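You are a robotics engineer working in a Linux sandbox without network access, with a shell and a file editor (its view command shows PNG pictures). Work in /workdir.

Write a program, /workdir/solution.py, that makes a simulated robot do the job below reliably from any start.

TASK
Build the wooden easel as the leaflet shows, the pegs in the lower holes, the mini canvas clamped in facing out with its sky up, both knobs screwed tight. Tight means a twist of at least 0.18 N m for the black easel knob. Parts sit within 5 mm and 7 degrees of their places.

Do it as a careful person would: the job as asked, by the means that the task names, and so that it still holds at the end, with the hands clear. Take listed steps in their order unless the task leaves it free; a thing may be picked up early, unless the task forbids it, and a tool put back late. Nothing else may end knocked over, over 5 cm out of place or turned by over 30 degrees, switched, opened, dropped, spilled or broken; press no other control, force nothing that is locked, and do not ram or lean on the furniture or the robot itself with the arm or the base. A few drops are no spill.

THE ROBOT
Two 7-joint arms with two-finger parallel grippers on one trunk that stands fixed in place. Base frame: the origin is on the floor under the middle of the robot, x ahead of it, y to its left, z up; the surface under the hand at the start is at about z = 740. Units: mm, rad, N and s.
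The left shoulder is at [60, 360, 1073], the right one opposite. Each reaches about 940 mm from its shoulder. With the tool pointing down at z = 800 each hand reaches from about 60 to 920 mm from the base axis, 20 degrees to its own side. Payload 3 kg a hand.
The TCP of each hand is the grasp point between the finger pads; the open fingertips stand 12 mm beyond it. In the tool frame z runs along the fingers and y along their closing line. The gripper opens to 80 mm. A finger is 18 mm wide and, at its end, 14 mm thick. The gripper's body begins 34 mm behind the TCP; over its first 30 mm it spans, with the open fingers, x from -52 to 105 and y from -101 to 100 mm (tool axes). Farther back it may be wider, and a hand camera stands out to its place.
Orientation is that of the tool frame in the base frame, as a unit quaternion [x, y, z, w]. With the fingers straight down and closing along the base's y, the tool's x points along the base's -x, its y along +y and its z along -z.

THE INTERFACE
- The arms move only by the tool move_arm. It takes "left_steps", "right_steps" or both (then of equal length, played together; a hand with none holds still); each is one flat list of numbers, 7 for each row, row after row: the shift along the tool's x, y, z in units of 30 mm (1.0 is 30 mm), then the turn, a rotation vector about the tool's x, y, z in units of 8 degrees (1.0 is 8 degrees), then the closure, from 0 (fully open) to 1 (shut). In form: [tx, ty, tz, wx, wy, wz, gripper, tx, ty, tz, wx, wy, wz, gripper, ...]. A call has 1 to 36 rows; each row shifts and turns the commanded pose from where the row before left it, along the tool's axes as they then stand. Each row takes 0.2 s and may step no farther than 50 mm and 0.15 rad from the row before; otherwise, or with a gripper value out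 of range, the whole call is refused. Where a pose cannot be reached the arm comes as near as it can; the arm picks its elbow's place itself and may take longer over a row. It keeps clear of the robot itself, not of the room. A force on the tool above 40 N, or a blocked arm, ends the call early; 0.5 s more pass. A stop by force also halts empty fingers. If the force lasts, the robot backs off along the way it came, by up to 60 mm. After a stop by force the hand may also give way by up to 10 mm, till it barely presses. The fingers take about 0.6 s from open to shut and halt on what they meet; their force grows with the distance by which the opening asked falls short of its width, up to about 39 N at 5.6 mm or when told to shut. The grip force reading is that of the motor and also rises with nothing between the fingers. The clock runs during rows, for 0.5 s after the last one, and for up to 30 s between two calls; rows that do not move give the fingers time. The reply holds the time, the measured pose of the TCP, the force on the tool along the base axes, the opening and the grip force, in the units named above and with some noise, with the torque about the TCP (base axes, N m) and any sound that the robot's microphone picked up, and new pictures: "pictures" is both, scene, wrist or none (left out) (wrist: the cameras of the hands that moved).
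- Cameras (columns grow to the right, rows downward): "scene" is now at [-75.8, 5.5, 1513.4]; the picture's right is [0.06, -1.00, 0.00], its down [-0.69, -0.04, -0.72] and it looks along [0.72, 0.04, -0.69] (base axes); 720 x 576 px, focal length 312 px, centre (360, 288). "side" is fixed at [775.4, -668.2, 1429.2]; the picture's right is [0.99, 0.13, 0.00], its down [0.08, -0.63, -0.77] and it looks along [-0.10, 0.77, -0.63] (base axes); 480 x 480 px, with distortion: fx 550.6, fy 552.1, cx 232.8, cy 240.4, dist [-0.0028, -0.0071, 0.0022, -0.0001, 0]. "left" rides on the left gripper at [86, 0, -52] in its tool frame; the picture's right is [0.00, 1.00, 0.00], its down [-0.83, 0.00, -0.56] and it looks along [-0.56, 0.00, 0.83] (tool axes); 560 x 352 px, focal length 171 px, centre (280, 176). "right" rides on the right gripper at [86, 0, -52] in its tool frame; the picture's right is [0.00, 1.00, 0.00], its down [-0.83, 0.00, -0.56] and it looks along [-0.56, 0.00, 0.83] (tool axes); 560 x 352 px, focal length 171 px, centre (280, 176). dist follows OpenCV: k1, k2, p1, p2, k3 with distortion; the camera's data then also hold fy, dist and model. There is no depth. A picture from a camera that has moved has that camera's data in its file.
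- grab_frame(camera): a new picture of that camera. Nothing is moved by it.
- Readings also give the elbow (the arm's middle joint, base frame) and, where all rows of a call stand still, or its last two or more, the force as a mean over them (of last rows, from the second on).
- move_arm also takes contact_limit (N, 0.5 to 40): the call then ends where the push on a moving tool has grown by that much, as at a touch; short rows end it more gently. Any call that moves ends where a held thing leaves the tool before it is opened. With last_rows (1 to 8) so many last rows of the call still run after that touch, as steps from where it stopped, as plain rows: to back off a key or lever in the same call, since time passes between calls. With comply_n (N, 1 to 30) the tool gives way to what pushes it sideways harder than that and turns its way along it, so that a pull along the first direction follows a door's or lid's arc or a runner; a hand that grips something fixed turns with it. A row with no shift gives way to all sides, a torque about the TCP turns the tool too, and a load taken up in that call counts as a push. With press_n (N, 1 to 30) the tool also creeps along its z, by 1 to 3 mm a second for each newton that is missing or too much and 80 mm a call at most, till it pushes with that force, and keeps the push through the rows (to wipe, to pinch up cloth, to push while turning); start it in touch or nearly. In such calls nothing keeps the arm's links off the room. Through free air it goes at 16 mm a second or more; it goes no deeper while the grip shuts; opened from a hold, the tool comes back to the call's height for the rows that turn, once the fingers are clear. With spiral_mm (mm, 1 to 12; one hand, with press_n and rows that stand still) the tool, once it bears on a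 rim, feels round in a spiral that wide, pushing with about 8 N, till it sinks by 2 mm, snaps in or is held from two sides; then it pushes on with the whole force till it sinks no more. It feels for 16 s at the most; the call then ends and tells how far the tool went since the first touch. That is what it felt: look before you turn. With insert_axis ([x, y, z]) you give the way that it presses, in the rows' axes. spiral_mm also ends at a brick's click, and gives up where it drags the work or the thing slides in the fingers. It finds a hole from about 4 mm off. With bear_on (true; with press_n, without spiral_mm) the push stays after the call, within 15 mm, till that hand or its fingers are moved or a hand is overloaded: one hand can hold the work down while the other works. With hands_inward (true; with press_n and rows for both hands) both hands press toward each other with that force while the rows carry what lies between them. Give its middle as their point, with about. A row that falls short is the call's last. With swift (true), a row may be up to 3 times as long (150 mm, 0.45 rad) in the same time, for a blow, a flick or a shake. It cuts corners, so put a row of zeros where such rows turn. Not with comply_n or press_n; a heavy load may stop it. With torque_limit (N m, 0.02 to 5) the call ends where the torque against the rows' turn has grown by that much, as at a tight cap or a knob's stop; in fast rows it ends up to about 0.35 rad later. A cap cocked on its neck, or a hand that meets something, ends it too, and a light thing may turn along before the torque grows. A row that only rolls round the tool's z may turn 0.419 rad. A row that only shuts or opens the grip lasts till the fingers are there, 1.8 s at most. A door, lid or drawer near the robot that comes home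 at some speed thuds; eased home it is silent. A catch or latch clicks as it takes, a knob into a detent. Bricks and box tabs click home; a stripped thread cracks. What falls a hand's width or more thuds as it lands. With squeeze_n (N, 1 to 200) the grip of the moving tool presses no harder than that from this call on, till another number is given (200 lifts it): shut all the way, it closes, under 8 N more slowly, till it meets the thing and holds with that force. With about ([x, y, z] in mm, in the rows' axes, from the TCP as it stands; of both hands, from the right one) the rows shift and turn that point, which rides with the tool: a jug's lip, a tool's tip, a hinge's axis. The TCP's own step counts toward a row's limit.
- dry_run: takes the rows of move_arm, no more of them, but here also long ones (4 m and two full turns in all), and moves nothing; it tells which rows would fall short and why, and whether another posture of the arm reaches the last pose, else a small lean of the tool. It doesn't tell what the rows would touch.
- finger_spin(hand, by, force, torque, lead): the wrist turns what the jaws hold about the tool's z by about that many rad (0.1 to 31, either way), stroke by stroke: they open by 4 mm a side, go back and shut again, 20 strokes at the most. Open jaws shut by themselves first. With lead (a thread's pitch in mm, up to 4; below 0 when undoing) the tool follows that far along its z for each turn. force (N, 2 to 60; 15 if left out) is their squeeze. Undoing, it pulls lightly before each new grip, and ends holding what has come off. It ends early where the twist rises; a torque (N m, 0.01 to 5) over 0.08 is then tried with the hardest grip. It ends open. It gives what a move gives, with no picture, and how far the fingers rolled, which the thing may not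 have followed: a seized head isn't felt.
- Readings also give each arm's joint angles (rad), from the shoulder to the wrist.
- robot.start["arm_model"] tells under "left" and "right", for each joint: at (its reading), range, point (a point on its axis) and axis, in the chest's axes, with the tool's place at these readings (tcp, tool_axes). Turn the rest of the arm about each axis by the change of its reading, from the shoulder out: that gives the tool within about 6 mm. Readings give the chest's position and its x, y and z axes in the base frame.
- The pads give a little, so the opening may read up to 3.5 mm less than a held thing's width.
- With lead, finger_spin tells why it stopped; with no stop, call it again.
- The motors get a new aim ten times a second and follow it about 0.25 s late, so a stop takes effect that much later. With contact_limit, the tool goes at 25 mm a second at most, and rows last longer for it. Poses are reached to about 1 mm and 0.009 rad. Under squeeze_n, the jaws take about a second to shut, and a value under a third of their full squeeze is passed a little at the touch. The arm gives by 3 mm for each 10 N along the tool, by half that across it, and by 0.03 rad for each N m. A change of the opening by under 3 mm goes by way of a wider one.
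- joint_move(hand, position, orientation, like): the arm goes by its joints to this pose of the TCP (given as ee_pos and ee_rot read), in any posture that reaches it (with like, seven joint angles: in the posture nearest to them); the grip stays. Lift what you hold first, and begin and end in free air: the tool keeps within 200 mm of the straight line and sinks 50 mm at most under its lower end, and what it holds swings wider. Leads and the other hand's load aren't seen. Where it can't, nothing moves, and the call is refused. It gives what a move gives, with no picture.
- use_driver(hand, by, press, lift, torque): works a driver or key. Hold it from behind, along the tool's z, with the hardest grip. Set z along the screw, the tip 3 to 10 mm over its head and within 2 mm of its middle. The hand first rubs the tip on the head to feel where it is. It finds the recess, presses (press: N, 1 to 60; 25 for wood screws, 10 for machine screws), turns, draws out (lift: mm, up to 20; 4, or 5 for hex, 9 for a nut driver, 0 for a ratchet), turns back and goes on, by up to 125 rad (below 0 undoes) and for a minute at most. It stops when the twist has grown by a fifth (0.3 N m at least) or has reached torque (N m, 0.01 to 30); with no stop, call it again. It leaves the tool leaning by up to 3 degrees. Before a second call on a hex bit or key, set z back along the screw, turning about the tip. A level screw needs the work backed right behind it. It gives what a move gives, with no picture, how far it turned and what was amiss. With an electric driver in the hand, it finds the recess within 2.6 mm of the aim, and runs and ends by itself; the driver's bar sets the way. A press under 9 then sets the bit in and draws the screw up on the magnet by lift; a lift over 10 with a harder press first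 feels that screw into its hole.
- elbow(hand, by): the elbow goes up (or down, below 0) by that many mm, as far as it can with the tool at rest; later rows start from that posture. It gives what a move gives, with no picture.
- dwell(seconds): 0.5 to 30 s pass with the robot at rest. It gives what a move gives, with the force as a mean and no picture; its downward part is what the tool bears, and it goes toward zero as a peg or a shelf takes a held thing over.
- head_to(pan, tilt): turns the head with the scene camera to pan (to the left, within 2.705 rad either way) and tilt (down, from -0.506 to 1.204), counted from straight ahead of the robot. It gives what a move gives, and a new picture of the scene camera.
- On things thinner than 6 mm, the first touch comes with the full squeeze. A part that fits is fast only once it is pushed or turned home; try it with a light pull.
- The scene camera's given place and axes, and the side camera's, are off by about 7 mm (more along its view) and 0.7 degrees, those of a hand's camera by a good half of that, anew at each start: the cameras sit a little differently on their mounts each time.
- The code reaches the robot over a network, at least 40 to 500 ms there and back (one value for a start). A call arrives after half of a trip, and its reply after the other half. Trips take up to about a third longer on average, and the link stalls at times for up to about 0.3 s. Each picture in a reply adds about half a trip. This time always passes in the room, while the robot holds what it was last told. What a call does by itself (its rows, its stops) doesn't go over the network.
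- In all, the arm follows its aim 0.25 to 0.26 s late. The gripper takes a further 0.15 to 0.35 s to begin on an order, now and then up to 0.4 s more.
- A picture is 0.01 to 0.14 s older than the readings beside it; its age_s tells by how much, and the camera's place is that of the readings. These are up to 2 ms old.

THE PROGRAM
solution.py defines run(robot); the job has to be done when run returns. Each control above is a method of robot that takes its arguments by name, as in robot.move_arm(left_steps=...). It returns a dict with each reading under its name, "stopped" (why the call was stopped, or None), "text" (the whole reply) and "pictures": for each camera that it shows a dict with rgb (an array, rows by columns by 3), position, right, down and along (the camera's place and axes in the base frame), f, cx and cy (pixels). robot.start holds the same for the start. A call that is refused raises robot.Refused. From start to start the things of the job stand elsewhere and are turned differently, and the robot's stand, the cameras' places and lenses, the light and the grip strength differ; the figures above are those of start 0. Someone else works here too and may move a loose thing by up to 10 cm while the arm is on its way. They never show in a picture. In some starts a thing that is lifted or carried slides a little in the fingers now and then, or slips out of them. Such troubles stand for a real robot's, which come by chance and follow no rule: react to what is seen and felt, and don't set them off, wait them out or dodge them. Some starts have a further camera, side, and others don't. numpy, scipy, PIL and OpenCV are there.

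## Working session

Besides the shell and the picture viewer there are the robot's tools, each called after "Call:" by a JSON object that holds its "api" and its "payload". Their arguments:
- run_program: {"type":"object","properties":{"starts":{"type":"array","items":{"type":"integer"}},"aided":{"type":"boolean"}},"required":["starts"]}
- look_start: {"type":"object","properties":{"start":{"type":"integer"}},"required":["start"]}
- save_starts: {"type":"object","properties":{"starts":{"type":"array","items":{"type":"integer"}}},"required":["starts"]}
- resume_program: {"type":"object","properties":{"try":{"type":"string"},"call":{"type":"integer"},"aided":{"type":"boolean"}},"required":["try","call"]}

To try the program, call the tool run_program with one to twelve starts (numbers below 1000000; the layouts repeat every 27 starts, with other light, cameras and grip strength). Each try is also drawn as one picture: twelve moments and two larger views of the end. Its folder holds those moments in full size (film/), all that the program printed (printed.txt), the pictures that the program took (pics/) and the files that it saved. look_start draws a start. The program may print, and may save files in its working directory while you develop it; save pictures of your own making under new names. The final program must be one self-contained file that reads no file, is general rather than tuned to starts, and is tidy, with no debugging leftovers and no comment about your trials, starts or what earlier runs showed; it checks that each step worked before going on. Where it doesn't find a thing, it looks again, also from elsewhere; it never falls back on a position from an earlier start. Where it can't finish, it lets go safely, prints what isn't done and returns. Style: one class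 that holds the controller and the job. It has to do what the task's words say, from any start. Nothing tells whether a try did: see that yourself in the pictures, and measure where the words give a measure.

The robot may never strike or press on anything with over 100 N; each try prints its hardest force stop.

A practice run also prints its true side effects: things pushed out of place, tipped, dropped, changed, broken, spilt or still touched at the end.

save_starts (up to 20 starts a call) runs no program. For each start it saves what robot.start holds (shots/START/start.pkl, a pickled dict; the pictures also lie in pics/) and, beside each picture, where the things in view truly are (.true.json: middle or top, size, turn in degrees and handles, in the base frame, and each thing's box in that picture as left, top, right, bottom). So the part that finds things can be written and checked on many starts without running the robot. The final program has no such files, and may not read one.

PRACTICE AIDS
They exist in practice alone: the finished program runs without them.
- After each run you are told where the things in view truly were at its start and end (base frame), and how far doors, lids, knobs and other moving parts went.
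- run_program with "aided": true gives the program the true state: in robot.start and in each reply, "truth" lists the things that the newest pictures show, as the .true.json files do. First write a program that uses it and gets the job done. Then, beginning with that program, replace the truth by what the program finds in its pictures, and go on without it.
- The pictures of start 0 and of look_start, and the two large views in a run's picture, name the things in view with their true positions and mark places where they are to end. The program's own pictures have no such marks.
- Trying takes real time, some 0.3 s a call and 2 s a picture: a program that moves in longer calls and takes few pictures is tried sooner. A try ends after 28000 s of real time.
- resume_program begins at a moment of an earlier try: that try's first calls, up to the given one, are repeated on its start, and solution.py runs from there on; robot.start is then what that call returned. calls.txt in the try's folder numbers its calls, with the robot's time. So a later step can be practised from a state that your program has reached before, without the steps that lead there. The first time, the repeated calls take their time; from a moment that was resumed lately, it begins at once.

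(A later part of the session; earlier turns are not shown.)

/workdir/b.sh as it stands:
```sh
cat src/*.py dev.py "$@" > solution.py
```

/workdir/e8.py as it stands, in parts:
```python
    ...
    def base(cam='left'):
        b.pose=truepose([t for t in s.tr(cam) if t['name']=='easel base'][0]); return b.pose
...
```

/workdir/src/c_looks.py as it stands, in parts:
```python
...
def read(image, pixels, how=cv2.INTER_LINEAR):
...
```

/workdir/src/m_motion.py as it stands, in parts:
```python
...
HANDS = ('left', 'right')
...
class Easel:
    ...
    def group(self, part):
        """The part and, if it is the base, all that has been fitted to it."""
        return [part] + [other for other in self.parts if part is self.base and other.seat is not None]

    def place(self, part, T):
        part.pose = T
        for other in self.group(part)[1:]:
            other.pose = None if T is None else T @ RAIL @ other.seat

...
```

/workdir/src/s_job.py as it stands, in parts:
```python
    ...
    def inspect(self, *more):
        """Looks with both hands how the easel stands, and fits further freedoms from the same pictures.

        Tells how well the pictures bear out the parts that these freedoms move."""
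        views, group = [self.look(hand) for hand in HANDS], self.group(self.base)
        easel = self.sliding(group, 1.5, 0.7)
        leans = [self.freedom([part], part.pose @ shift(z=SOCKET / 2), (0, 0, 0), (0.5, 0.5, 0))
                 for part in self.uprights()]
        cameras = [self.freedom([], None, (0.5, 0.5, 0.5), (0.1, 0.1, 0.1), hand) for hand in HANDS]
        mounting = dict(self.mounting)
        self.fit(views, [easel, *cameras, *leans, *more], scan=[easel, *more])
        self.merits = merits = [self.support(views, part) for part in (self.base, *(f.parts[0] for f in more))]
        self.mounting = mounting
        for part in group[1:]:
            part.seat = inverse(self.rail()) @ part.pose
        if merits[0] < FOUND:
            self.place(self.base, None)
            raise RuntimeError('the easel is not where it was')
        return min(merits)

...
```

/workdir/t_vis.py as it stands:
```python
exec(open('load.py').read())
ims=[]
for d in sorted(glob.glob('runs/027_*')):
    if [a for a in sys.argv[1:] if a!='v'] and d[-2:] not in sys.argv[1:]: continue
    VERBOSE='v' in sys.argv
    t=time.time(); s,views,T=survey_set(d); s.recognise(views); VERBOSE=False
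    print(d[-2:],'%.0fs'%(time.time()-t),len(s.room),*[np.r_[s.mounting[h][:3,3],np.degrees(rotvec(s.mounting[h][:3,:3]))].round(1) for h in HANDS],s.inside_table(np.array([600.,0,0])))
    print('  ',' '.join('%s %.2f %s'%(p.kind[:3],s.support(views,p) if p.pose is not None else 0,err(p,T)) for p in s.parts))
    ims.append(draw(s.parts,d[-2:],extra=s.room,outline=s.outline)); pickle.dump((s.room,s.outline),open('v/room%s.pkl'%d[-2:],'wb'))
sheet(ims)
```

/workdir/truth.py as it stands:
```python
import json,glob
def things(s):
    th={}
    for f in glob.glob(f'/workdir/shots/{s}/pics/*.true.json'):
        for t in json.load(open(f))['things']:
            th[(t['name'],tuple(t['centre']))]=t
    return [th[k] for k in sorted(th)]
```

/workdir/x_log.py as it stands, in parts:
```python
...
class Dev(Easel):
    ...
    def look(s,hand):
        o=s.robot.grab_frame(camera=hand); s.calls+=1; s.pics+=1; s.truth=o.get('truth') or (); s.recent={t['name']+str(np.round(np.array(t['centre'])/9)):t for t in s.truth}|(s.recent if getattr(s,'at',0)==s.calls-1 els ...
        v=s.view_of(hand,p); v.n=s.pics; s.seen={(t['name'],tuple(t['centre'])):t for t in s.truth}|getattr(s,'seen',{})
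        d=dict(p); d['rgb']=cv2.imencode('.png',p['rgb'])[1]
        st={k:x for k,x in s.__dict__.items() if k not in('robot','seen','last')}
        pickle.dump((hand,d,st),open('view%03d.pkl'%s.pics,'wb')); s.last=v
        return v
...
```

```bash
cd /workdir; for s in 83 89; do echo == $s; grep -v "^    push\|^  held" runs/030_start$s/log.txt | cut -c1-190 | head -75; done
```

```text
== 83
survey c29 t51 cpu38 views12 room102 1.4,0.1,4.0|0.1,-0.0,-0.1 -1.6,4.0,-8.1|0.0,0.1,0.2
   bas 0.78 -0.7,-0.8/0.1 tro 0.89 0.7,0.1/0.5 led 0.84 -0.1,0.3/0.6 cla 0.89 0.7,0.2/0.2 can 0.79 -1.4,-1.8/0.0 sta 0.86 -1.5,-1.7/0.1 kno 0.63 -1.7,-0.9 kno 0.56 -1.5,-1.1 blo 0.88 -1.2,-1
TAKE c29 t51 upright left firm0 >660,600,-180
  confirm v13 m0.93 d0.8,0.0 e-0.1,1.0,0.0 y-0.6 t90/90
  confirm v14 m0.82 d1.0,0.1 e-0.2,1.9,-1.0 y-23.5 t90/90
  confirm v15 m0.92 d0.2,0.4 e0.1,0.2,0.0 y-0.4 t90/90
TAKE c49 t113 peg right firm15 >600,200,134
  confirm v16 m0.57 d0.9,0.1 e-0.6,-1.3,0.0 t0
   ! c61 stopped in row 15 (right hand): the held thing left the tool; the commanded pose is now the measured one []
TROUBLE c61 the peg slipped out of the fingers @ set_base>clear_site><genexpr>>put_aside>relocate>set_down>push>push>line>drive>drive
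survey c92 t213 cpu3 views12 room112 1.4,0.1,4.0|0.1,-0.0,-0.1 -1.6,4.0,-8.1|0.0,0.1,0.2
   bas 0.72 -0.7,-1.0/0.0 tro 0.89 0.6,-0.1/0.4 led 0.83 -0.2,-0.1/0.6 cla 0.89 0.6,-0.0/0.1 can 0.80 -1.4,-1.8/0.0 sta 0.84 -1.6,-1.8/0.2 kno 0.65 -1.9,-1.0 kno 0.61 -1.8,-1.1 blo 0.95 -1.3
TAKE c92 t213 upright left press0 >590,-43,86
  confirm v29 m0.74 d1.3,0.2 e0.3,0.3,0.0 y-0.4 t90/90
  confirm v30 m0.82 d0.3,0.0 e0.6,0.2,0.0 y-86.4 t90/90
  confirm v31 m0.77 d1.4,0.3 e0.2,0.8,0.0 y0.1 t90/90
TAKE c104 t242 upright left firm0 >660,540,-180
  confirm v32 m0.93 d1.0,0.1 e-0.1,1.7,0.0 y0.0 t90/90
  confirm v33 m0.87 d0.3,0.1 e-0.1,0.5,0.0 y-77.9 t90/90
  confirm v34 m0.92 d2.7,0.1 e-0.4,0.7,0.0 y-0.1 t90/90
TAKE c124 t280 base left firm0 >610,-40,-89
  confirm v35 m0.94 d1.4,0.1 e-0.1,0.3,-0.1 y0.1 t0/0
  confirm v36 m0.44 d0.2,0.1 e-0.1,0.1,-0.1 y0.0 t0/0
  confirm v37 m0.76 d0.8,0.1 e-0.2,-0.3,-0.1 y0.1 t0/0
TAKE c145 t316 upright left firm0 
  confirm v38 m0.93 d1.3,0.1 e-0.2,0.3,0.0 y-0.4 t90/90
  confirm v39 m0.86 d0.4,0.0 e-0.1,0.7,0.0 y5.6 t90/90
  inspect v41 m8.3,9.1 base d0.6,0.0 e0.2,0.2,-0.1 y0.1 t0/0 upright d0.4,0.1,0.3 e0.6,0.8,0.0 y0.2 t10/10 lean
    plug True -1.4,1.3,0.4
  inspect v43 m8.5,6.2 base d0.3,0.1 e0.3,-0.1,-0.1 y0.1 t0/0 upright d0.3,0.3,-0.1 e-0.1,0.4,-0.3 y0.3 t10/10 lean -2.5,0.2
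TAKE c171 t362 upright left firm0 
  confirm v44 m0.93 d0.4,0.1 e-0.0,0.8,0.0 y-0.1 t90/90
  confirm v45 m0.87 d0.4,0.1 e-0.3,0.6,0.0 y-31.1 t90/90
  inspect v47 m8.4,9.0 base d1.3,0.2 e0.1,1.2,-0.1 y0.3 t0/0 upright d1.0,0.0,-3.3 e0.1,1.1,0.6 y0.2 t10/10 lean -2.2,0.1
    plug True -0.2,1.3,0.4
  inspect v49 m8.8,6.8 base d0.5,0.1 e0.2,0.7,-0.1 y0.2 t0/0 upright d0.4,0.3,-0.3 e-0.4,0.8,-0.5 y0.2 t10/10 lean -1.4,0.2 0.1,0.4
TAKE c197 t403 trough left firm0 
  confirm v50 m0.87 d0.4,0.1 e0.9,0.1,0.0 y-0.5 t0/0
  confirm v51 m0.69 d0.2,0.1 e1.0,0.3,0.0 y0.4 t0/0
  inspect v53 m8.5,7.5 base d0.4,0.2 e0.0,0.3,-0.1 y0.0 t0/0 trough d-0.3,-0.0,0.4 e0.1,1.4,0.7 y0.2 t10/10 lean -1.2,0.4 0.1,0.3
  inspect v55 m8.0,8.4 base d0.6,0.1 e0.6,0.5,-0.1 y0.1 t0/0 trough d-0.7,1.5,-0.9 e0.7,1.0,-1.1 y0.2 t10/9 lean 0.5,0.6 -0.1,-0.0
TAKE c224 t452 peg left firm0 
  confirm v56 m0.50 d0.5,0.0 e-0.5,0.7,0.0 t0
   ! c234 stopped in row 18 (left hand): the held thing left the tool; the commanded pose is now the measured one ['heard: thud']
TROUBLE c234 the peg slipped out of the fingers @ fit_part>carry>travel>drive>drive
survey c263 t524 cpu2 views11 room84 1.4,0.1,4.0|0.1,-0.0,-0.1 -1.6,4.0,-8.1|0.0,0.1,0.2
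   bas 0.70 -0.4,-0.3/0.0 led 0.86 -0.1,0.3/0.5 cla 0.85 0.7,0.1/0.2 can 0.77 -1.4,-1.6/0.1 sta 0.88 -1.3,-1.7/0.2 kno 0.60 -1.5,-1.2 kno 0.73 -1.4,-1.3 blo 0.92 -0.9,-1.3/0.2 cro 0.80 0.2,0
TAKE c263 t524 peg right firm0 
  confirm v68 m0.61 d0.3,0.0 e-0.2,-0.8,0.0 t0
  inspect v70 m7.3,5.1 base d0.7,0.1 e-0.9,-0.8,-0.1 y0.1 t0/0 peg d1.6,0.1,1.7 e-1.7,-0.3,-0.1 t80 lean -0.3,0.7 -0.3,1.1
  inspect v72 m7.3,5.1 base d0.7,0.2 e-0.7,-1.5,-0.1 y0.3 t0/0 peg d0.3,-0.0,0.8 e-2.0,0.0,-0.3 t83 lean 0.9,1.0 -0.3,1.1
TROUBLE c287 the peg is not to be seen @ fit_part
survey c313 t618 cpu2 views11 room103 1.4,0.1,4.0|0.1,-0.0,-0.1 -1.6,4.0,-8.1|0.0,0.1,0.2
   bas 0.66 -0.0,-0.7/0.3 led 0.81 -0.3,0.3/0.4 cla 0.87 0.4,-0.1/0.1 can 0.77 -1.5,-1.3/0.1 sta 0.84 -1.4,-1.5/0.0 kno 0.66 -1.7,-1.0 kno 0.68 -1.6,-0.9 blo 0.88 -1.1,-1.1/0.2 cro 0.80 -0.1
TROUBLE c313 no hand gets at the peg @ fit_part>draw_near
survey c338 t674 cpu3 views11 room100 1.4,0.1,4.0|0.1,-0.0,-0.1 -1.6,4.0,-8.1|0.0,0.1,0.2
   bas 0.70 -0.0,-0.9/0.3 led 0.87 -0.2,0.1/0.6 cla 0.90 0.6,-0.1/0.2 can 0.71 -1.3,-1.8/0.0 sta 0.87 -1.4,-1.9/0.2 kno 0.71 -1.9,-1.0 kno 0.60 -1.7,-1.0 blo 0.92 -1.0,-1.2/0.3 cro 0.80 0.2,
TROUBLE c338 the peg is not to be seen @ fit_part
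survey c363 t726 cpu4 views11 room80 1.4,0.1,4.0|0.1,-0.0,-0.1 -1.6,4.0,-8.1|0.0,0.1,0.2
   bas 0.56 -0.2,-1.1/0.2 led 0.83 -0.4,0.0/0.5 cla 0.87 0.5,0.0/0.1 can 0.76 -1.2,-1.6/0.1 sta 0.85 -1.5,-1.6/0.1 kno 0.72 -1.7,-1.2 kno 0.73 -1.4,-0.9 blo 0.89 -1.1,-1.1/0.2 cro 0.81 0.0,0
TROUBLE c363 the peg is not to be seen @ fit_part
survey c389 t779 cpu2 views11 room108 1.4,0.1,4.0|0.1,-0.0,-0.1 -1.6,4.0,-8.1|0.0,0.1,0.2
   bas 0.64 -0.1,-0.9/0.3 led 0.86 -0.2,-0.0/0.5 cla 0.88 0.4,-0.1/0.1 can 0.77 -1.4,-1.6/0.0 sta 0.83 -1.6,-1.8/0.1 kno 0.70 -1.6,-1.3 kno 0.70 -1.7,-1.2 blo 0.90 -1.1,-1.2/0.3 cro 0.80 0.1
TROUBLE c389 the peg is not to be seen @ fit_part
survey c415 t830 cpu3 views12 room83 1.4,0.1,4.0|0.1,-0.0,-0.1 -1.6,4.0,-8.1|0.0,0.1,0.2
   bas 0.64 0.1,-0.8/0.4 led 0.83 -0.1,0.2/0.6 cla 0.87 0.7,-0.1/0.2 can 0.78 -1.4,-2.1/0.1 sta 0.84 -1.4,-2.0/0.0 kno 0.58 -1.5,-1.0 kno 0.59 -1.5,-1.2 blo 0.95 -0.9,-1.3/0.2 cro 0.72 0.2,0
END t830 cpu131 4
== 89
survey c29 t64 cpu37 views12 room127 -0.8,5.4,2.3|-0.1,-0.5,0.0 2.6,-1.1,-5.4|-0.1,0.1,-0.3
   bas 0.77 0.3,-0.8/0.6 tro 0.87 -0.5,-0.6/0.2 led 0.81 -0.0,-0.1/0.5 cla 0.87 -0.3,-0.0/0.3 can 0.73 1.7,-0.4/0.6 sta 0.74 1.2,-0.3/0.9 kno 0.60 1.1,-0.9 kno 0.55 0.8,-0.9 blo 0.85 1.1,-0.
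TAKE c29 t64 upright left firm0 >660,599,180
  confirm v13 m0.82 d0.4,0.2 e-0.6,0.1,0.0 y-0.5 t90/90
  confirm v14 m0.86 d0.8,0.1 e-0.0,-0.5,0.0 y73.6 t90/90
  confirm v15 m0.87 d1.6,0.1 e-0.5,0.7,0.0 y0.1 t90/90
TAKE c49 t136 upright left firm0 >660,540,180
  confirm v16 m0.90 d0.1,0.1 e0.1,-1.1,0.0 y0.4 t90/90
  confirm v17 m0.85 d1.2,0.0 e0.3,-0.1,0.0 y-87.6 t90/90
TROUBLE c57 the upright slipped out of the fingers @ set_base>clear_site><genexpr>>put_aside>relocate>take>take>line>drive>drive
survey c89 t231 cpu6 views12 room128 -0.8,5.4,2.3|-0.1,-0.5,0.0 2.6,-1.1,-5.4|-0.1,0.1,-0.3
   bas 0.68 0.7,-0.8/0.8 tro 0.86 -0.4,-0.6/0.2 led 0.83 0.0,-0.3/0.5 cla 0.83 -0.3,-0.2/0.3 can 0.76 1.8,-0.3/0.6 sta 0.77 1.8,-0.4/0.8 kno 0.66 1.0,-1.1 kno 0.63 0.9,-0.8 blo 0.83 1.2,-0.6
TAKE c89 t231 upright left firm0 >660,540,-180
  confirm v30 m0.92 d0.3,0.1 e-0.5,-0.3,0.0 y37.8 t90/90
  confirm v31 m0.88 d0.8,0.1 e-0.5,-0.4,0.0 y89.8 t90/90
  confirm v32 m0.90 d1.4,0.1 e-1.2,0.8,0.0 y0.1 t90/90
TAKE c107 t282 base left firm0 >610,-10,-89
  confirm v33 m0.00 d- NONE
TROUBLE c109 the base is not where it was @ set_base>relocate>take>take>confirm>confirm
survey c138 t360 cpu4 views12 room92 -0.8,5.4,2.3|-0.1,-0.5,0.0 2.6,-1.1,-5.4|-0.1,0.1,-0.3
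   bas 0.74 -0.3,-0.7/0.1 tro 0.89 -0.5,-0.6/0.2 led 0.87 -0.1,-0.3/0.6 cla 0.90 -0.4,-0.1/0.2 can 0.74 1.8,-0.3/0.6 sta 0.78 1.2,-0.3/0.8 kno 0.61 1.1,-1.0 kno 0.57 0.9,-0.8 blo 0.87 1.1,-0
TAKE c138 t360 base left firm0 >610,-10,-90
  confirm v46 m0.87 d0.2,0.1 e-0.3,-1.0,-0.1 y-0.2 t0/0
  confirm v47 m0.78 d0.7,0.1 e0.0,-0.9,-0.1 y-0.3 t0/0
  confirm v48 m0.91 d2.7,0.3 e-1.5,0.0,-0.1 y-0.3 t0/0
TAKE c159 t415 peg right firm15 >690,-240,-44
  confirm v49 m0.59 d0.1,0.0 e0.7,-0.8,0.0 t0
  confirm v50 m0.57 d4.6,0.1 e2.2,0.3,0.0 t0
TAKE c178 t486 upright left firm0 
  confirm v51 m0.90 d1.2,0.0 e-0.4,0.7,0.0 y0.0 t90/90
  confirm v52 m0.76 d0.8,0.1 e-0.7,0.2,0.0 y35.0 t90/90
   ! c189 stopped in row 8 (left hand): the held thing left the tool; the commanded pose is now the measured one ['heard: thud']
TROUBLE c189 the upright slipped out of the fingers @ fit_part>carry>travel>drive>drive
survey c220 t578 cpu6 views12 room124 -0.8,5.4,2.3|-0.1,-0.5,0.0 2.6,-1.1,-5.4|-0.1,0.1,-0.3
   bas 0.80 0.8,-0.2/0.2 tro 0.89 -0.3,-0.5/0.1 led 0.82 0.1,-0.0/0.5 cla 0.85 -0.3,0.0/0.3 can 0.78 1.7,-0.7/0.7 sta 0.79 1.4,-0.6/0.8 kno 0.58 1.3,-0.7 kno 0.57 0.9,-0.9 blo 0.79 1.1,-0.6/
TAKE c220 t578 upright left press0 >668,600,-93
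  confirm v65 m0.78 d0.9,0.2 e-1.2,0.5,0.0 y0.1 t90/90
  confirm v66 m0.65 d0.7,0.1 e-1.5,0.4,0.0 y0.2 t90/90
  confirm v67 m0.77 d2.6,0.2 e-1.5,0.0,0.0 y0.1 t90/90
TAKE c232 t610 upright left firm0 
  confirm v68 m0.89 d0.9,0.0 e-0.7,0.4,0.0 y0.1 t90/90
  confirm v69 m0.87 d0.6,0.1 e-0.7,0.7,0.0 y-0.0 t90/90
  inspect v71 m7.6,8.7 base d0.2,0.2 e0.7,-0.4,-0.1 y-0.5 t0/0 upright d-0.0,0.3,0.4 e-0.1,0.3,0.0 y0.8 t10/10 lean
    plug True -1.0,-0.8,0.0
  inspect v73 m7.6,7.8 base d1.0,0.0 e0.3,0.5,-0.1 y-0.5 t0/0 upright d-1.0,-0.4,0.3 e0.3,0.4,0.3 y-0.5 t10/10 lean -0.3,0.1
TROUBLE c257 the left hand cannot get clear @ fit_part>rest
TROUBLE c257 the left hand cannot get clear @ clear_hands>rest
TROUBLE c257 the left hand cannot get clear @ clear_hands>rest
TROUBLE c257 the left hand cannot get clear @ clear_hands>rest
survey c279 t735 cpu2 views9 room131 -0.8,5.4,2.3|-0.1,-0.5,0.0 2.6,-1.1,-5.4|-0.1,0.1,-0.3
   bas 0.70 0.6,-0.0/0.2 tro 0.85 -0.2,-0.6/0.3 led 0.76 -0.2,-0.1/0.5 cla 0.90 -0.6,-0.3/0.3 can 0.64 1.5,-0.3/0.8 sta 0.78 0.9,-0.2/0.8 kno 0.52 1.2,-0.9 kno 0.56 0.7,-0.9 blo 0.85 1.2,-0.
TAKE c279 t735 upright left firm0 
  confirm v83 m0.89 d1.1,0.0 e-1.2,0.5,0.0 y0.1 t90/90
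  confirm v84 m0.79 d1.0,0.0 e-1.2,0.5,0.0 y32.1 t90/90
  inspect v86 m7.1,9.0 base d1.0,0.3 e0.3,-1.0,-0.1 y-0.5 t0/0 upright d-2.1,-0.1,-0.7 e-0.0,-0.5,-0.5 y-0.4 t10/10 lean -0.1,-0.4
    plug True -0.8,1.3,-0.9
  inspect v88 m7.9,7.5 base d0.8,0.1 e0.5,-0.3,-0.1 y-0.4 t0/0 upright d-0.7,0.3,-0.5 e-0.5,-1.1,-0.7 y-0.5 t10/10 lean 0.5,0.1 1.2,0.4
TAKE c305 t789 trough left firm0 
  confirm v89 m0.75 d0.5,0.2 e-0.4,-1.1,0.0 y-0.1 t0/0
  confirm v90 m0.55 d1.9,0.3 e-0.2,-0.8,0.0 y-0.3 t0/0
  inspect v92 m7.8,5.0 base d0.2,0.1 e0.7,-0.2,-0.1 y-0.3 t0/0 trough d-0.4,-0.1,-1.0 e0.2,-0.5,-1.2 y-0.2 t10/10 lean 0.7,-0.5 0.9,0.1
  inspect v94 m7.3,8.2 base d0.3,0.1 e1.0,-0.2,-0.1 y-0.4 t0/0 trough d0.2,0.9,-0.9 e0.9,-0.4,-1.0 y-0.3 t10/9 lean 2.0,-0.4 0.6,0.5
TAKE c330 t847 peg right firm0 
  confirm v95 m0.36 d1.2,0.0 e2.7,0.1,0.0 t0
TROUBLE c337 the peg slipped out of the fingers @ fit_part>take>take>line>drive>drive
survey c368 t937 cpu3 views12 room107 -0.8,5.4,2.3|-0.1,-0.5,0.0 2.6,-1.1,-5.4|-0.1,0.1,-0.3
   bas 0.69 0.8,0.0/0.1 led 0.82 -0.0,-0.1/0.6 cla 0.89 -0.2,-0.0/0.1 can 0.78 1.7,-0.2/0.6 sta 0.79 1.2,-0.2/0.7 kno 0.60 1.2,-1.0 kno 0.64 0.8,-1.0 blo 0.90 1.3,-0.4/0.6 cro 0.79 -0.8,-0.8
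TAKE c368 t937 peg right firm0 
  confirm v108 m0.42 d1.6,0.0 e2.5,0.3,0.0 t0
  inspect v110 m5.9,6.2 base d0.2,0.1 e0.6,0.1,-0.1 y-0.2 t0/0 peg d0.6,0.1,-2.6 e2.0,0.4,-3.7 t80 lean 0.7,-0.5 -0.1,0.7
  inspect v112 m6.2,6.0 base d1.1,0.4 e0.6,-0.4,-0.1 y0.2 t0/0 peg d0.1,0.1,-1.4 e0.4,-0.2,-0.5 t84 lean 0.8,-0.1 0.2,1.1
TAKE c467 t1108 peg right firm0 
  confirm v113 m0.49 d1.4,0.0 e2.9,-0.2,0.0 t0
  inspect v115 m5.1,5.2 base d1.0,0.1 e1.3,0.3,-0.1 y0.3 t0/0 peg d-1.3,0.1,-0.2 e0.3,-0.1,-0.7 t79 lean 0.5,-0.6 -0.0,1.1
  inspect v117 m5.1,5.0 base d0.8,0.1 e1.4,-0.5,-0.1 y0.2 t0/0 peg d0.5,0.0,-0.4 e1.0,-1.0,-0.4 t84 lean -0.2,-0.7 -0.4,4.3
```

```bash
cd /workdir; cat load.py; grep -c "left the tool" runs/0*/log.txt; grep -l "left the tool" runs/0*/* | head -20
```

```text
import sys,glob,time
exec(''.join(open(f).read() for f in sorted(glob.glob('/workdir/src/*.py'))+['/workdir/dev.py','/workdir/fake.py']))
def survey_set(d):
    st=pickle.load(open(d+'/start.pkl','rb')); s=Easel(SimpleNamespace(start=st)); views=[]; truth={}
    for h in HANDS:
        o=OTHER[h]; s.tool[o]=shift(430,430*OUTWARD[o],1070)@DOWN; s.joints[o]=solve(s.arm[o],s.tool[o],[0,0,0,2.2,0,1,0])[0][0]
        for i in range(6):
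            v=pickle.load(open(f'{d}/{h}{i}.pkl','rb')); s.tool[h]=v['tool']; views.append(s.view_of(h,v))
            truth.update({(t['name'],tuple(t['centre'])):t for t in v['truth']})
    return s,views,world(truth.values())
def overlay(s,view,parts=None,k=1):
    im=cv2.resize(view.image[...,::-1].astype(np.uint8),None,fx=k,fy=k,interpolation=cv2.INTER_CUBIC)
    for t in s.traces([view],parts or s.known()):
        for u in s.project(view,apply(t.part.pose,t.points)): cv2.circle(im,tuple(np.round((u+.5)*k-.5).astype(int).tolist()),0,(0,255,0),-1)
    return im
COL=dict(base=(90,170,220),upright=(60,120,200),trough=(160,140,20),ledge=(40,140,230),clamp=(30,50,110),crown=(80,150,150),peg=(0,0,255),knob=(0,0,0),canvas=(200,60,200),block=(140,200,220),stand=(120,200,120))
def draw(parts,title,k=0.36,extra=(),outline=None):
    im=np.full((int(680*k),int(1600*k),3),255,np.uint8)
    px=lambda p:np.c_[(900-p[:,1])*k,(1120-p[:,0])*k].astype(np.int32)
    def bx(M,h,c,fill=False):
        pts=cv2.convexHull(px(lattice([(M,h)])))
        cv2.fillConvexPoly(im,pts,c) if fill else cv2.polylines(im,[pts],True,c,1)
    for M,h in sorted(extra,key=lambda b:b[1][2]): bx(M,h,(int(max(0,235-1.5*h[2])),)*3,True)
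    if outline is not None: cv2.polylines(im,[px(outline)],True,(255,0,0))
    for p in parts:
        if p.pose is not None:
            for M,h in placed(p.pose,SOLIDS[p.kind]): bx(M,h,COL[p.kind])
    cv2.putText(im,title,(4,14),0,0.5,(0,0,255)); cv2.rectangle(im,(0,0),im.shape[1::-1],(0,0,0)); return im
def sheet(ims,cols=3,out='v/a.png'):
    ims=list(ims)
    while len(ims)%cols: ims.append(ims[0]*0)
    cv2.imwrite(out,np.vstack([np.hstack(ims[i:i+cols]) for i in range(0,len(ims),cols)]))
runs/028_start64/log.txt:0
runs/029_start64/log.txt:1
runs/030_start81/log.txt:0
runs/030_start83/log.txt:2
runs/030_start84/log.txt:0
runs/030_start85/log.txt:0
runs/030_start86/log.txt:0
runs/030_start87/log.txt:0
runs/030_start89/log.txt:2
runs/030_start91/log.txt:0
runs/013_start34/printed.txt
runs/029_start64/log.txt
runs/029_start64/trouble87.pkl
runs/030_start83/log.txt
runs/030_start83/trouble234.pkl
runs/030_start83/trouble61.pkl
runs/030_start89/log.txt
runs/030_start89/trouble189.pkl
runs/030_start89/trouble515.pklgrep: runs/003_start0/film: Is a directory
grep: runs/003_start0/pics: Is a directory
grep: runs/004_start0/film: Is a directory
grep: runs/004_start0/pics: Is a directory
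grep: runs/005_start12/film: Is a directory
grep: runs/005_start12/pics: Is a directory
grep: runs/006_start15/film: Is a directory
grep: runs/006_start15/pics: Is a directory
grep: runs/007_start5/film: Is a directory
grep: runs/007_start5/pics: Is a directory
grep: runs/008_start0/film: Is a directory
grep: runs/008_start0/pics: Is a directory
grep: runs/009_start0/film: Is a directory
grep: runs/009_start0/pics: Is a directory
grep: runs/010_start0/film: Is a directory
grep: runs/010_start0/pics: Is a directory
grep: runs/011_start5/film: Is a directory
grep: runs/011_start5/pics: Is a directory
grep: runs/012_start0/film: Is a directory
grep: runs/012_start0/pics: Is a directory
grep: runs/013_start27/film: Is a directory
grep: runs/013_start27/pics: Is a directory
grep: runs/013_start28/film: Is a directory
grep: runs/013_start28/pics: Is a directory
grep: runs/013_start29/film: Is a directory
grep: runs/013_start29/pics: Is a directory
grep: runs/013_start30/film: Is a directory
grep: runs/013_start30/pics: Is a directory
grep: runs/013_start31/film: Is a directory
grep: runs/013_start31/pics: Is a directory
grep: runs/013_start32/film: Is a directory
grep: runs/013_start32/pics: Is a directory
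grep: runs/013_start33/film: Is a directory
grep: runs/013_start33/pics: Is a directory
grep: runs/013_start34/film: Is a directory
grep: runs/013_start34/pics: Is a directory
grep: runs/014_start0/film: Is a directory
grep: runs/014_start0/pics: Is a directory
grep: runs/015_start0/film: Is a directory
grep: runs/015_start0/pics: Is a directory
grep: runs/016_start0/film: Is a directory
grep: runs/016_start0/pics: Is a directory
grep: runs/017_start0/film: Is a directory
grep: runs/017_start0/pics: Is a directory
grep: runs/018_start0/film: Is a directory
grep: runs/018_start0/pics: Is a directory
grep: runs/019_start0/film: Is a directory
grep: runs/019_start0/pics: Is a directory
grep: runs/020_start0/film: Is a directory
grep: runs/020_start0/pics: Is a directory
grep: runs/021_start0/film: Is a directory
grep: runs/021_start0/pics: Is a directory
grep: runs/022_start0/film: Is a directory
grep: runs/022_start0/pics: Is a directory
grep: runs/023_start0/film: Is a directory
grep: runs/023_start0/pics: Is a directory
grep: runs/024_start0/film: Is a directory
grep: runs/024_start0/pics: Is a directory
grep: runs/025_start0/film: Is a directory
grep: runs/025_start0/pics: Is a directory
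grep: runs/026_start0/film: Is a directory
grep: runs/026_start0/pics: Is a directory
grep: runs/027_start36/film: Is a directory
grep: runs/027_start36/pics: Is a directory
grep: runs/027_start39/film: Is a directory
grep: runs/027_start39/pics: Is a directory
grep: runs/027_start41/film: Is a directory
grep: runs/027_start41/pics: Is a directory
grep: runs/027_start44/film: Is a directory
grep: runs/027_start44/pics: Is a directory
grep: runs/027_start49/film: Is a directory
grep: runs/027_start49/pics: Is a directory
grep: runs/027_start50/film: Is a directory
grep: runs/027_start50/pics: Is a directory
grep: runs/027_start55/film: Is a directory
grep: runs/027_start55/pics: Is a directory
grep: runs/027_start56/film: Is a directory
grep: runs/027_start56/pics: Is a directory
grep: runs/027_start61/film: Is a directory
grep: runs/027_start61/pics: Is a directory
grep: runs/028_start64/film: Is a directory
grep: runs/028_start64/pics: Is a directory
grep: runs/029_start64/film: Is a directory
grep: runs/029_start64/pics: Is a directory
grep: runs/030_start81/film: Is a directory
grep: runs/030_start81/pics: Is a directory
grep: runs/030_start83/film: Is a directory
grep: runs/030_start83/pics: Is a directory
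grep: runs/030_start84/film: Is a directory
grep: runs/030_start84/pics: Is a directory
grep: runs/030_start85/film: Is a directory
grep: runs/030_start85/pics: Is a directory
grep: runs/030_start86/film: Is a directory
grep: runs/030_start86/pics: Is a directory
grep: runs/030_start87/film: Is a directory
grep: runs/030_start87/pics: Is a directory
grep: runs/030_start89/film: Is a directory
grep: runs/030_start89/pics: Is a directory
grep: runs/030_start91/film: Is a directory
grep: runs/030_start91/pics: Is a directory
```

```bash
cd /workdir; export OMP_NUM_THREADS=1 OPENBLAS_NUM_THREADS=1; (timeout 300 python t_vis.py 55 61 39 44 > v/tv.txt 2>&1 &) ; timeout 200 python t_plan.py 2 3; sleep 20; cat v/tv.txt | cut -c1-420; sh b.sh x_log.py
```

```text
2 ok cpu 56 t 537 short 0 room 0.23 uprL0>660,600,180 pegR15>600,200,135 uprLp0>590,-42,87 uprL0>660,539,180 basL0>610,-40,-89 uprL0 uprL0 troL0 pegR0 pegL0 ledL0 canR0 claL0 croL38 knoR0 knoR0
3 ok cpu 39 t 548 short 0 room 0.11 uprL0>660,600,180 uprLp0>630,25,89 uprL0>780,539,0 basL0>609,-10,-90 uprL0 uprL0 troL0 pegL0 pegR0 ledL0 canR0 claL0 croLp20>840,306,91 croL0 knoR0 knoR0
```

```bash
cd /workdir; sleep 30; cat v/tv.txt | cut -c1-420
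```

```text
39 33s 106 [ 4.1 -1.4 -4.7 -0.1 -0.6 -0.4] [-0.1 -0.5 -0.1  0.3 -0.1 -0.1] 88.36459553855231
   bas 0.74 0.5,-0.3/0.6 tro 0.84 0.7,-1.2/0.2 led 0.80 0.5,-0.3/0.3 cla 0.80 0.1,-0.4/0.2 can 0.90 1.7,-0.1/0.0 sta 0.83 1.6,0.0/0.3 kno 0.75 0.7,0.3 kno 0.75 1.1,0.5 blo 0.92 0.8,0.3/0.4 upr 0.71 0.4,-0.1/0.1 upr 0.75 0.3,-0.2/0.1 cro 0.76 -0.3,-1.2/0.4 peg 0.71 0.9,-0.2 peg 0.69 1.1,-0.9
44 34s 180 [ 1.7  0.3  4.4  0.4 -0.4  0.1] [ 0.5 -2.1 -2.5 -0.1  0.1  0.1] 40.706030275290324
   bas 0.83 0.8,0.4/0.3 tro 0.96 0.1,0.5/0.3 led 0.91 1.3,0.6/0.1 cla 0.93 0.1,0.9/0.2 can 0.77 -0.2,-1.1/0.0 sta 0.86 -0.5,-0.9/0.1 kno 0.71 -0.9,-0.0 kno 0.70 -1.2,-0.9 blo 0.87 -1.3,-0.5/0.2 upr 0.70 0.4,0.1/0.0 upr 0.71 -0.3,-0.1/0.1 cro 0.92 0.7,0.5/0.3 peg 0.74 -0.5,-1.7 peg 0.70 -0.6,-0.8
55 35s 124 [-0.7 -0.6 -3.6  0.4 -0.3  0.1] [-0.2  1.8 -0.3 -0.  -0.2  0.1] 89.61637433946966
   bas 0.80 -0.2,-0.5/0.1 tro 0.91 -1.2,0.1/0.4 led 0.91 -0.5,-0.4/0.1 cla 0.89 -1.5,-0.1/0.3 can 0.83 0.8,-0.4/0.3 sta 0.86 0.6,-0.8/0.4 kno 0.70 0.1,-1.0 kno 0.71 -0.4,-0.6 blo 0.88 -0.2,-0.8/0.3 upr 0.70 -1.1,-1.0/0.1 upr 0.68 -0.7,-1.3/0.1 cro 0.86 -1.3,-0.5/0.3 peg 0.65 0.1,-1.3 peg 0.62 0.0,-0.7
61 40s 129 [ 3.3  1.4 -2.1  0.2  0.   0.3] [-1.3  3.2 -2.1  0.1 -0.2  0.1] 87.24554416631912
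   bas 0.83 -0.3,-0.3/0.7 tro 0.82 -1.0,0.6/0.1 led 0.84 -0.8,1.0/0.3 cla 0.85 -0.3,1.0/0.2 can 0.73 0.4,-1.2/0.0 sta 0.71 -0.1,-1.1/0.0 kno 0.61 -0.2,-1.5 kno 0.60 -0.8,-2.1 blo 0.85 -0.0,-1.5/0.6 upr 0.60 -0.2,-0.7/0.3 upr 0.66 -0.2,-0.6/0.2 cro 0.80 -0.1,1.2/0.2 peg 0.61 0.3,-2.2 peg 0.55 1.5,-1.6
```

```bash
cd /workdir; python - <<'E'
import re
p='src/s_job.py'; s=open(p).read()
s=s.replace("""        views, group = [self.look(hand) for hand in HANDS], self.group(self.base)
        easel =""","""        views, group = [self.look(hand) for hand in HANDS], self.group(self.base)
        for part in group[1:]:
            part.seat = part.step.seat
        self.place(self.base, self.base.pose)
        easel =""")
s=s.replace("scan=[easel, *more])","scan=[easel, *leans, *more])")
open(p,'w').write(s)
E
sh b.sh x_log.py
```

```text
(no output)
```

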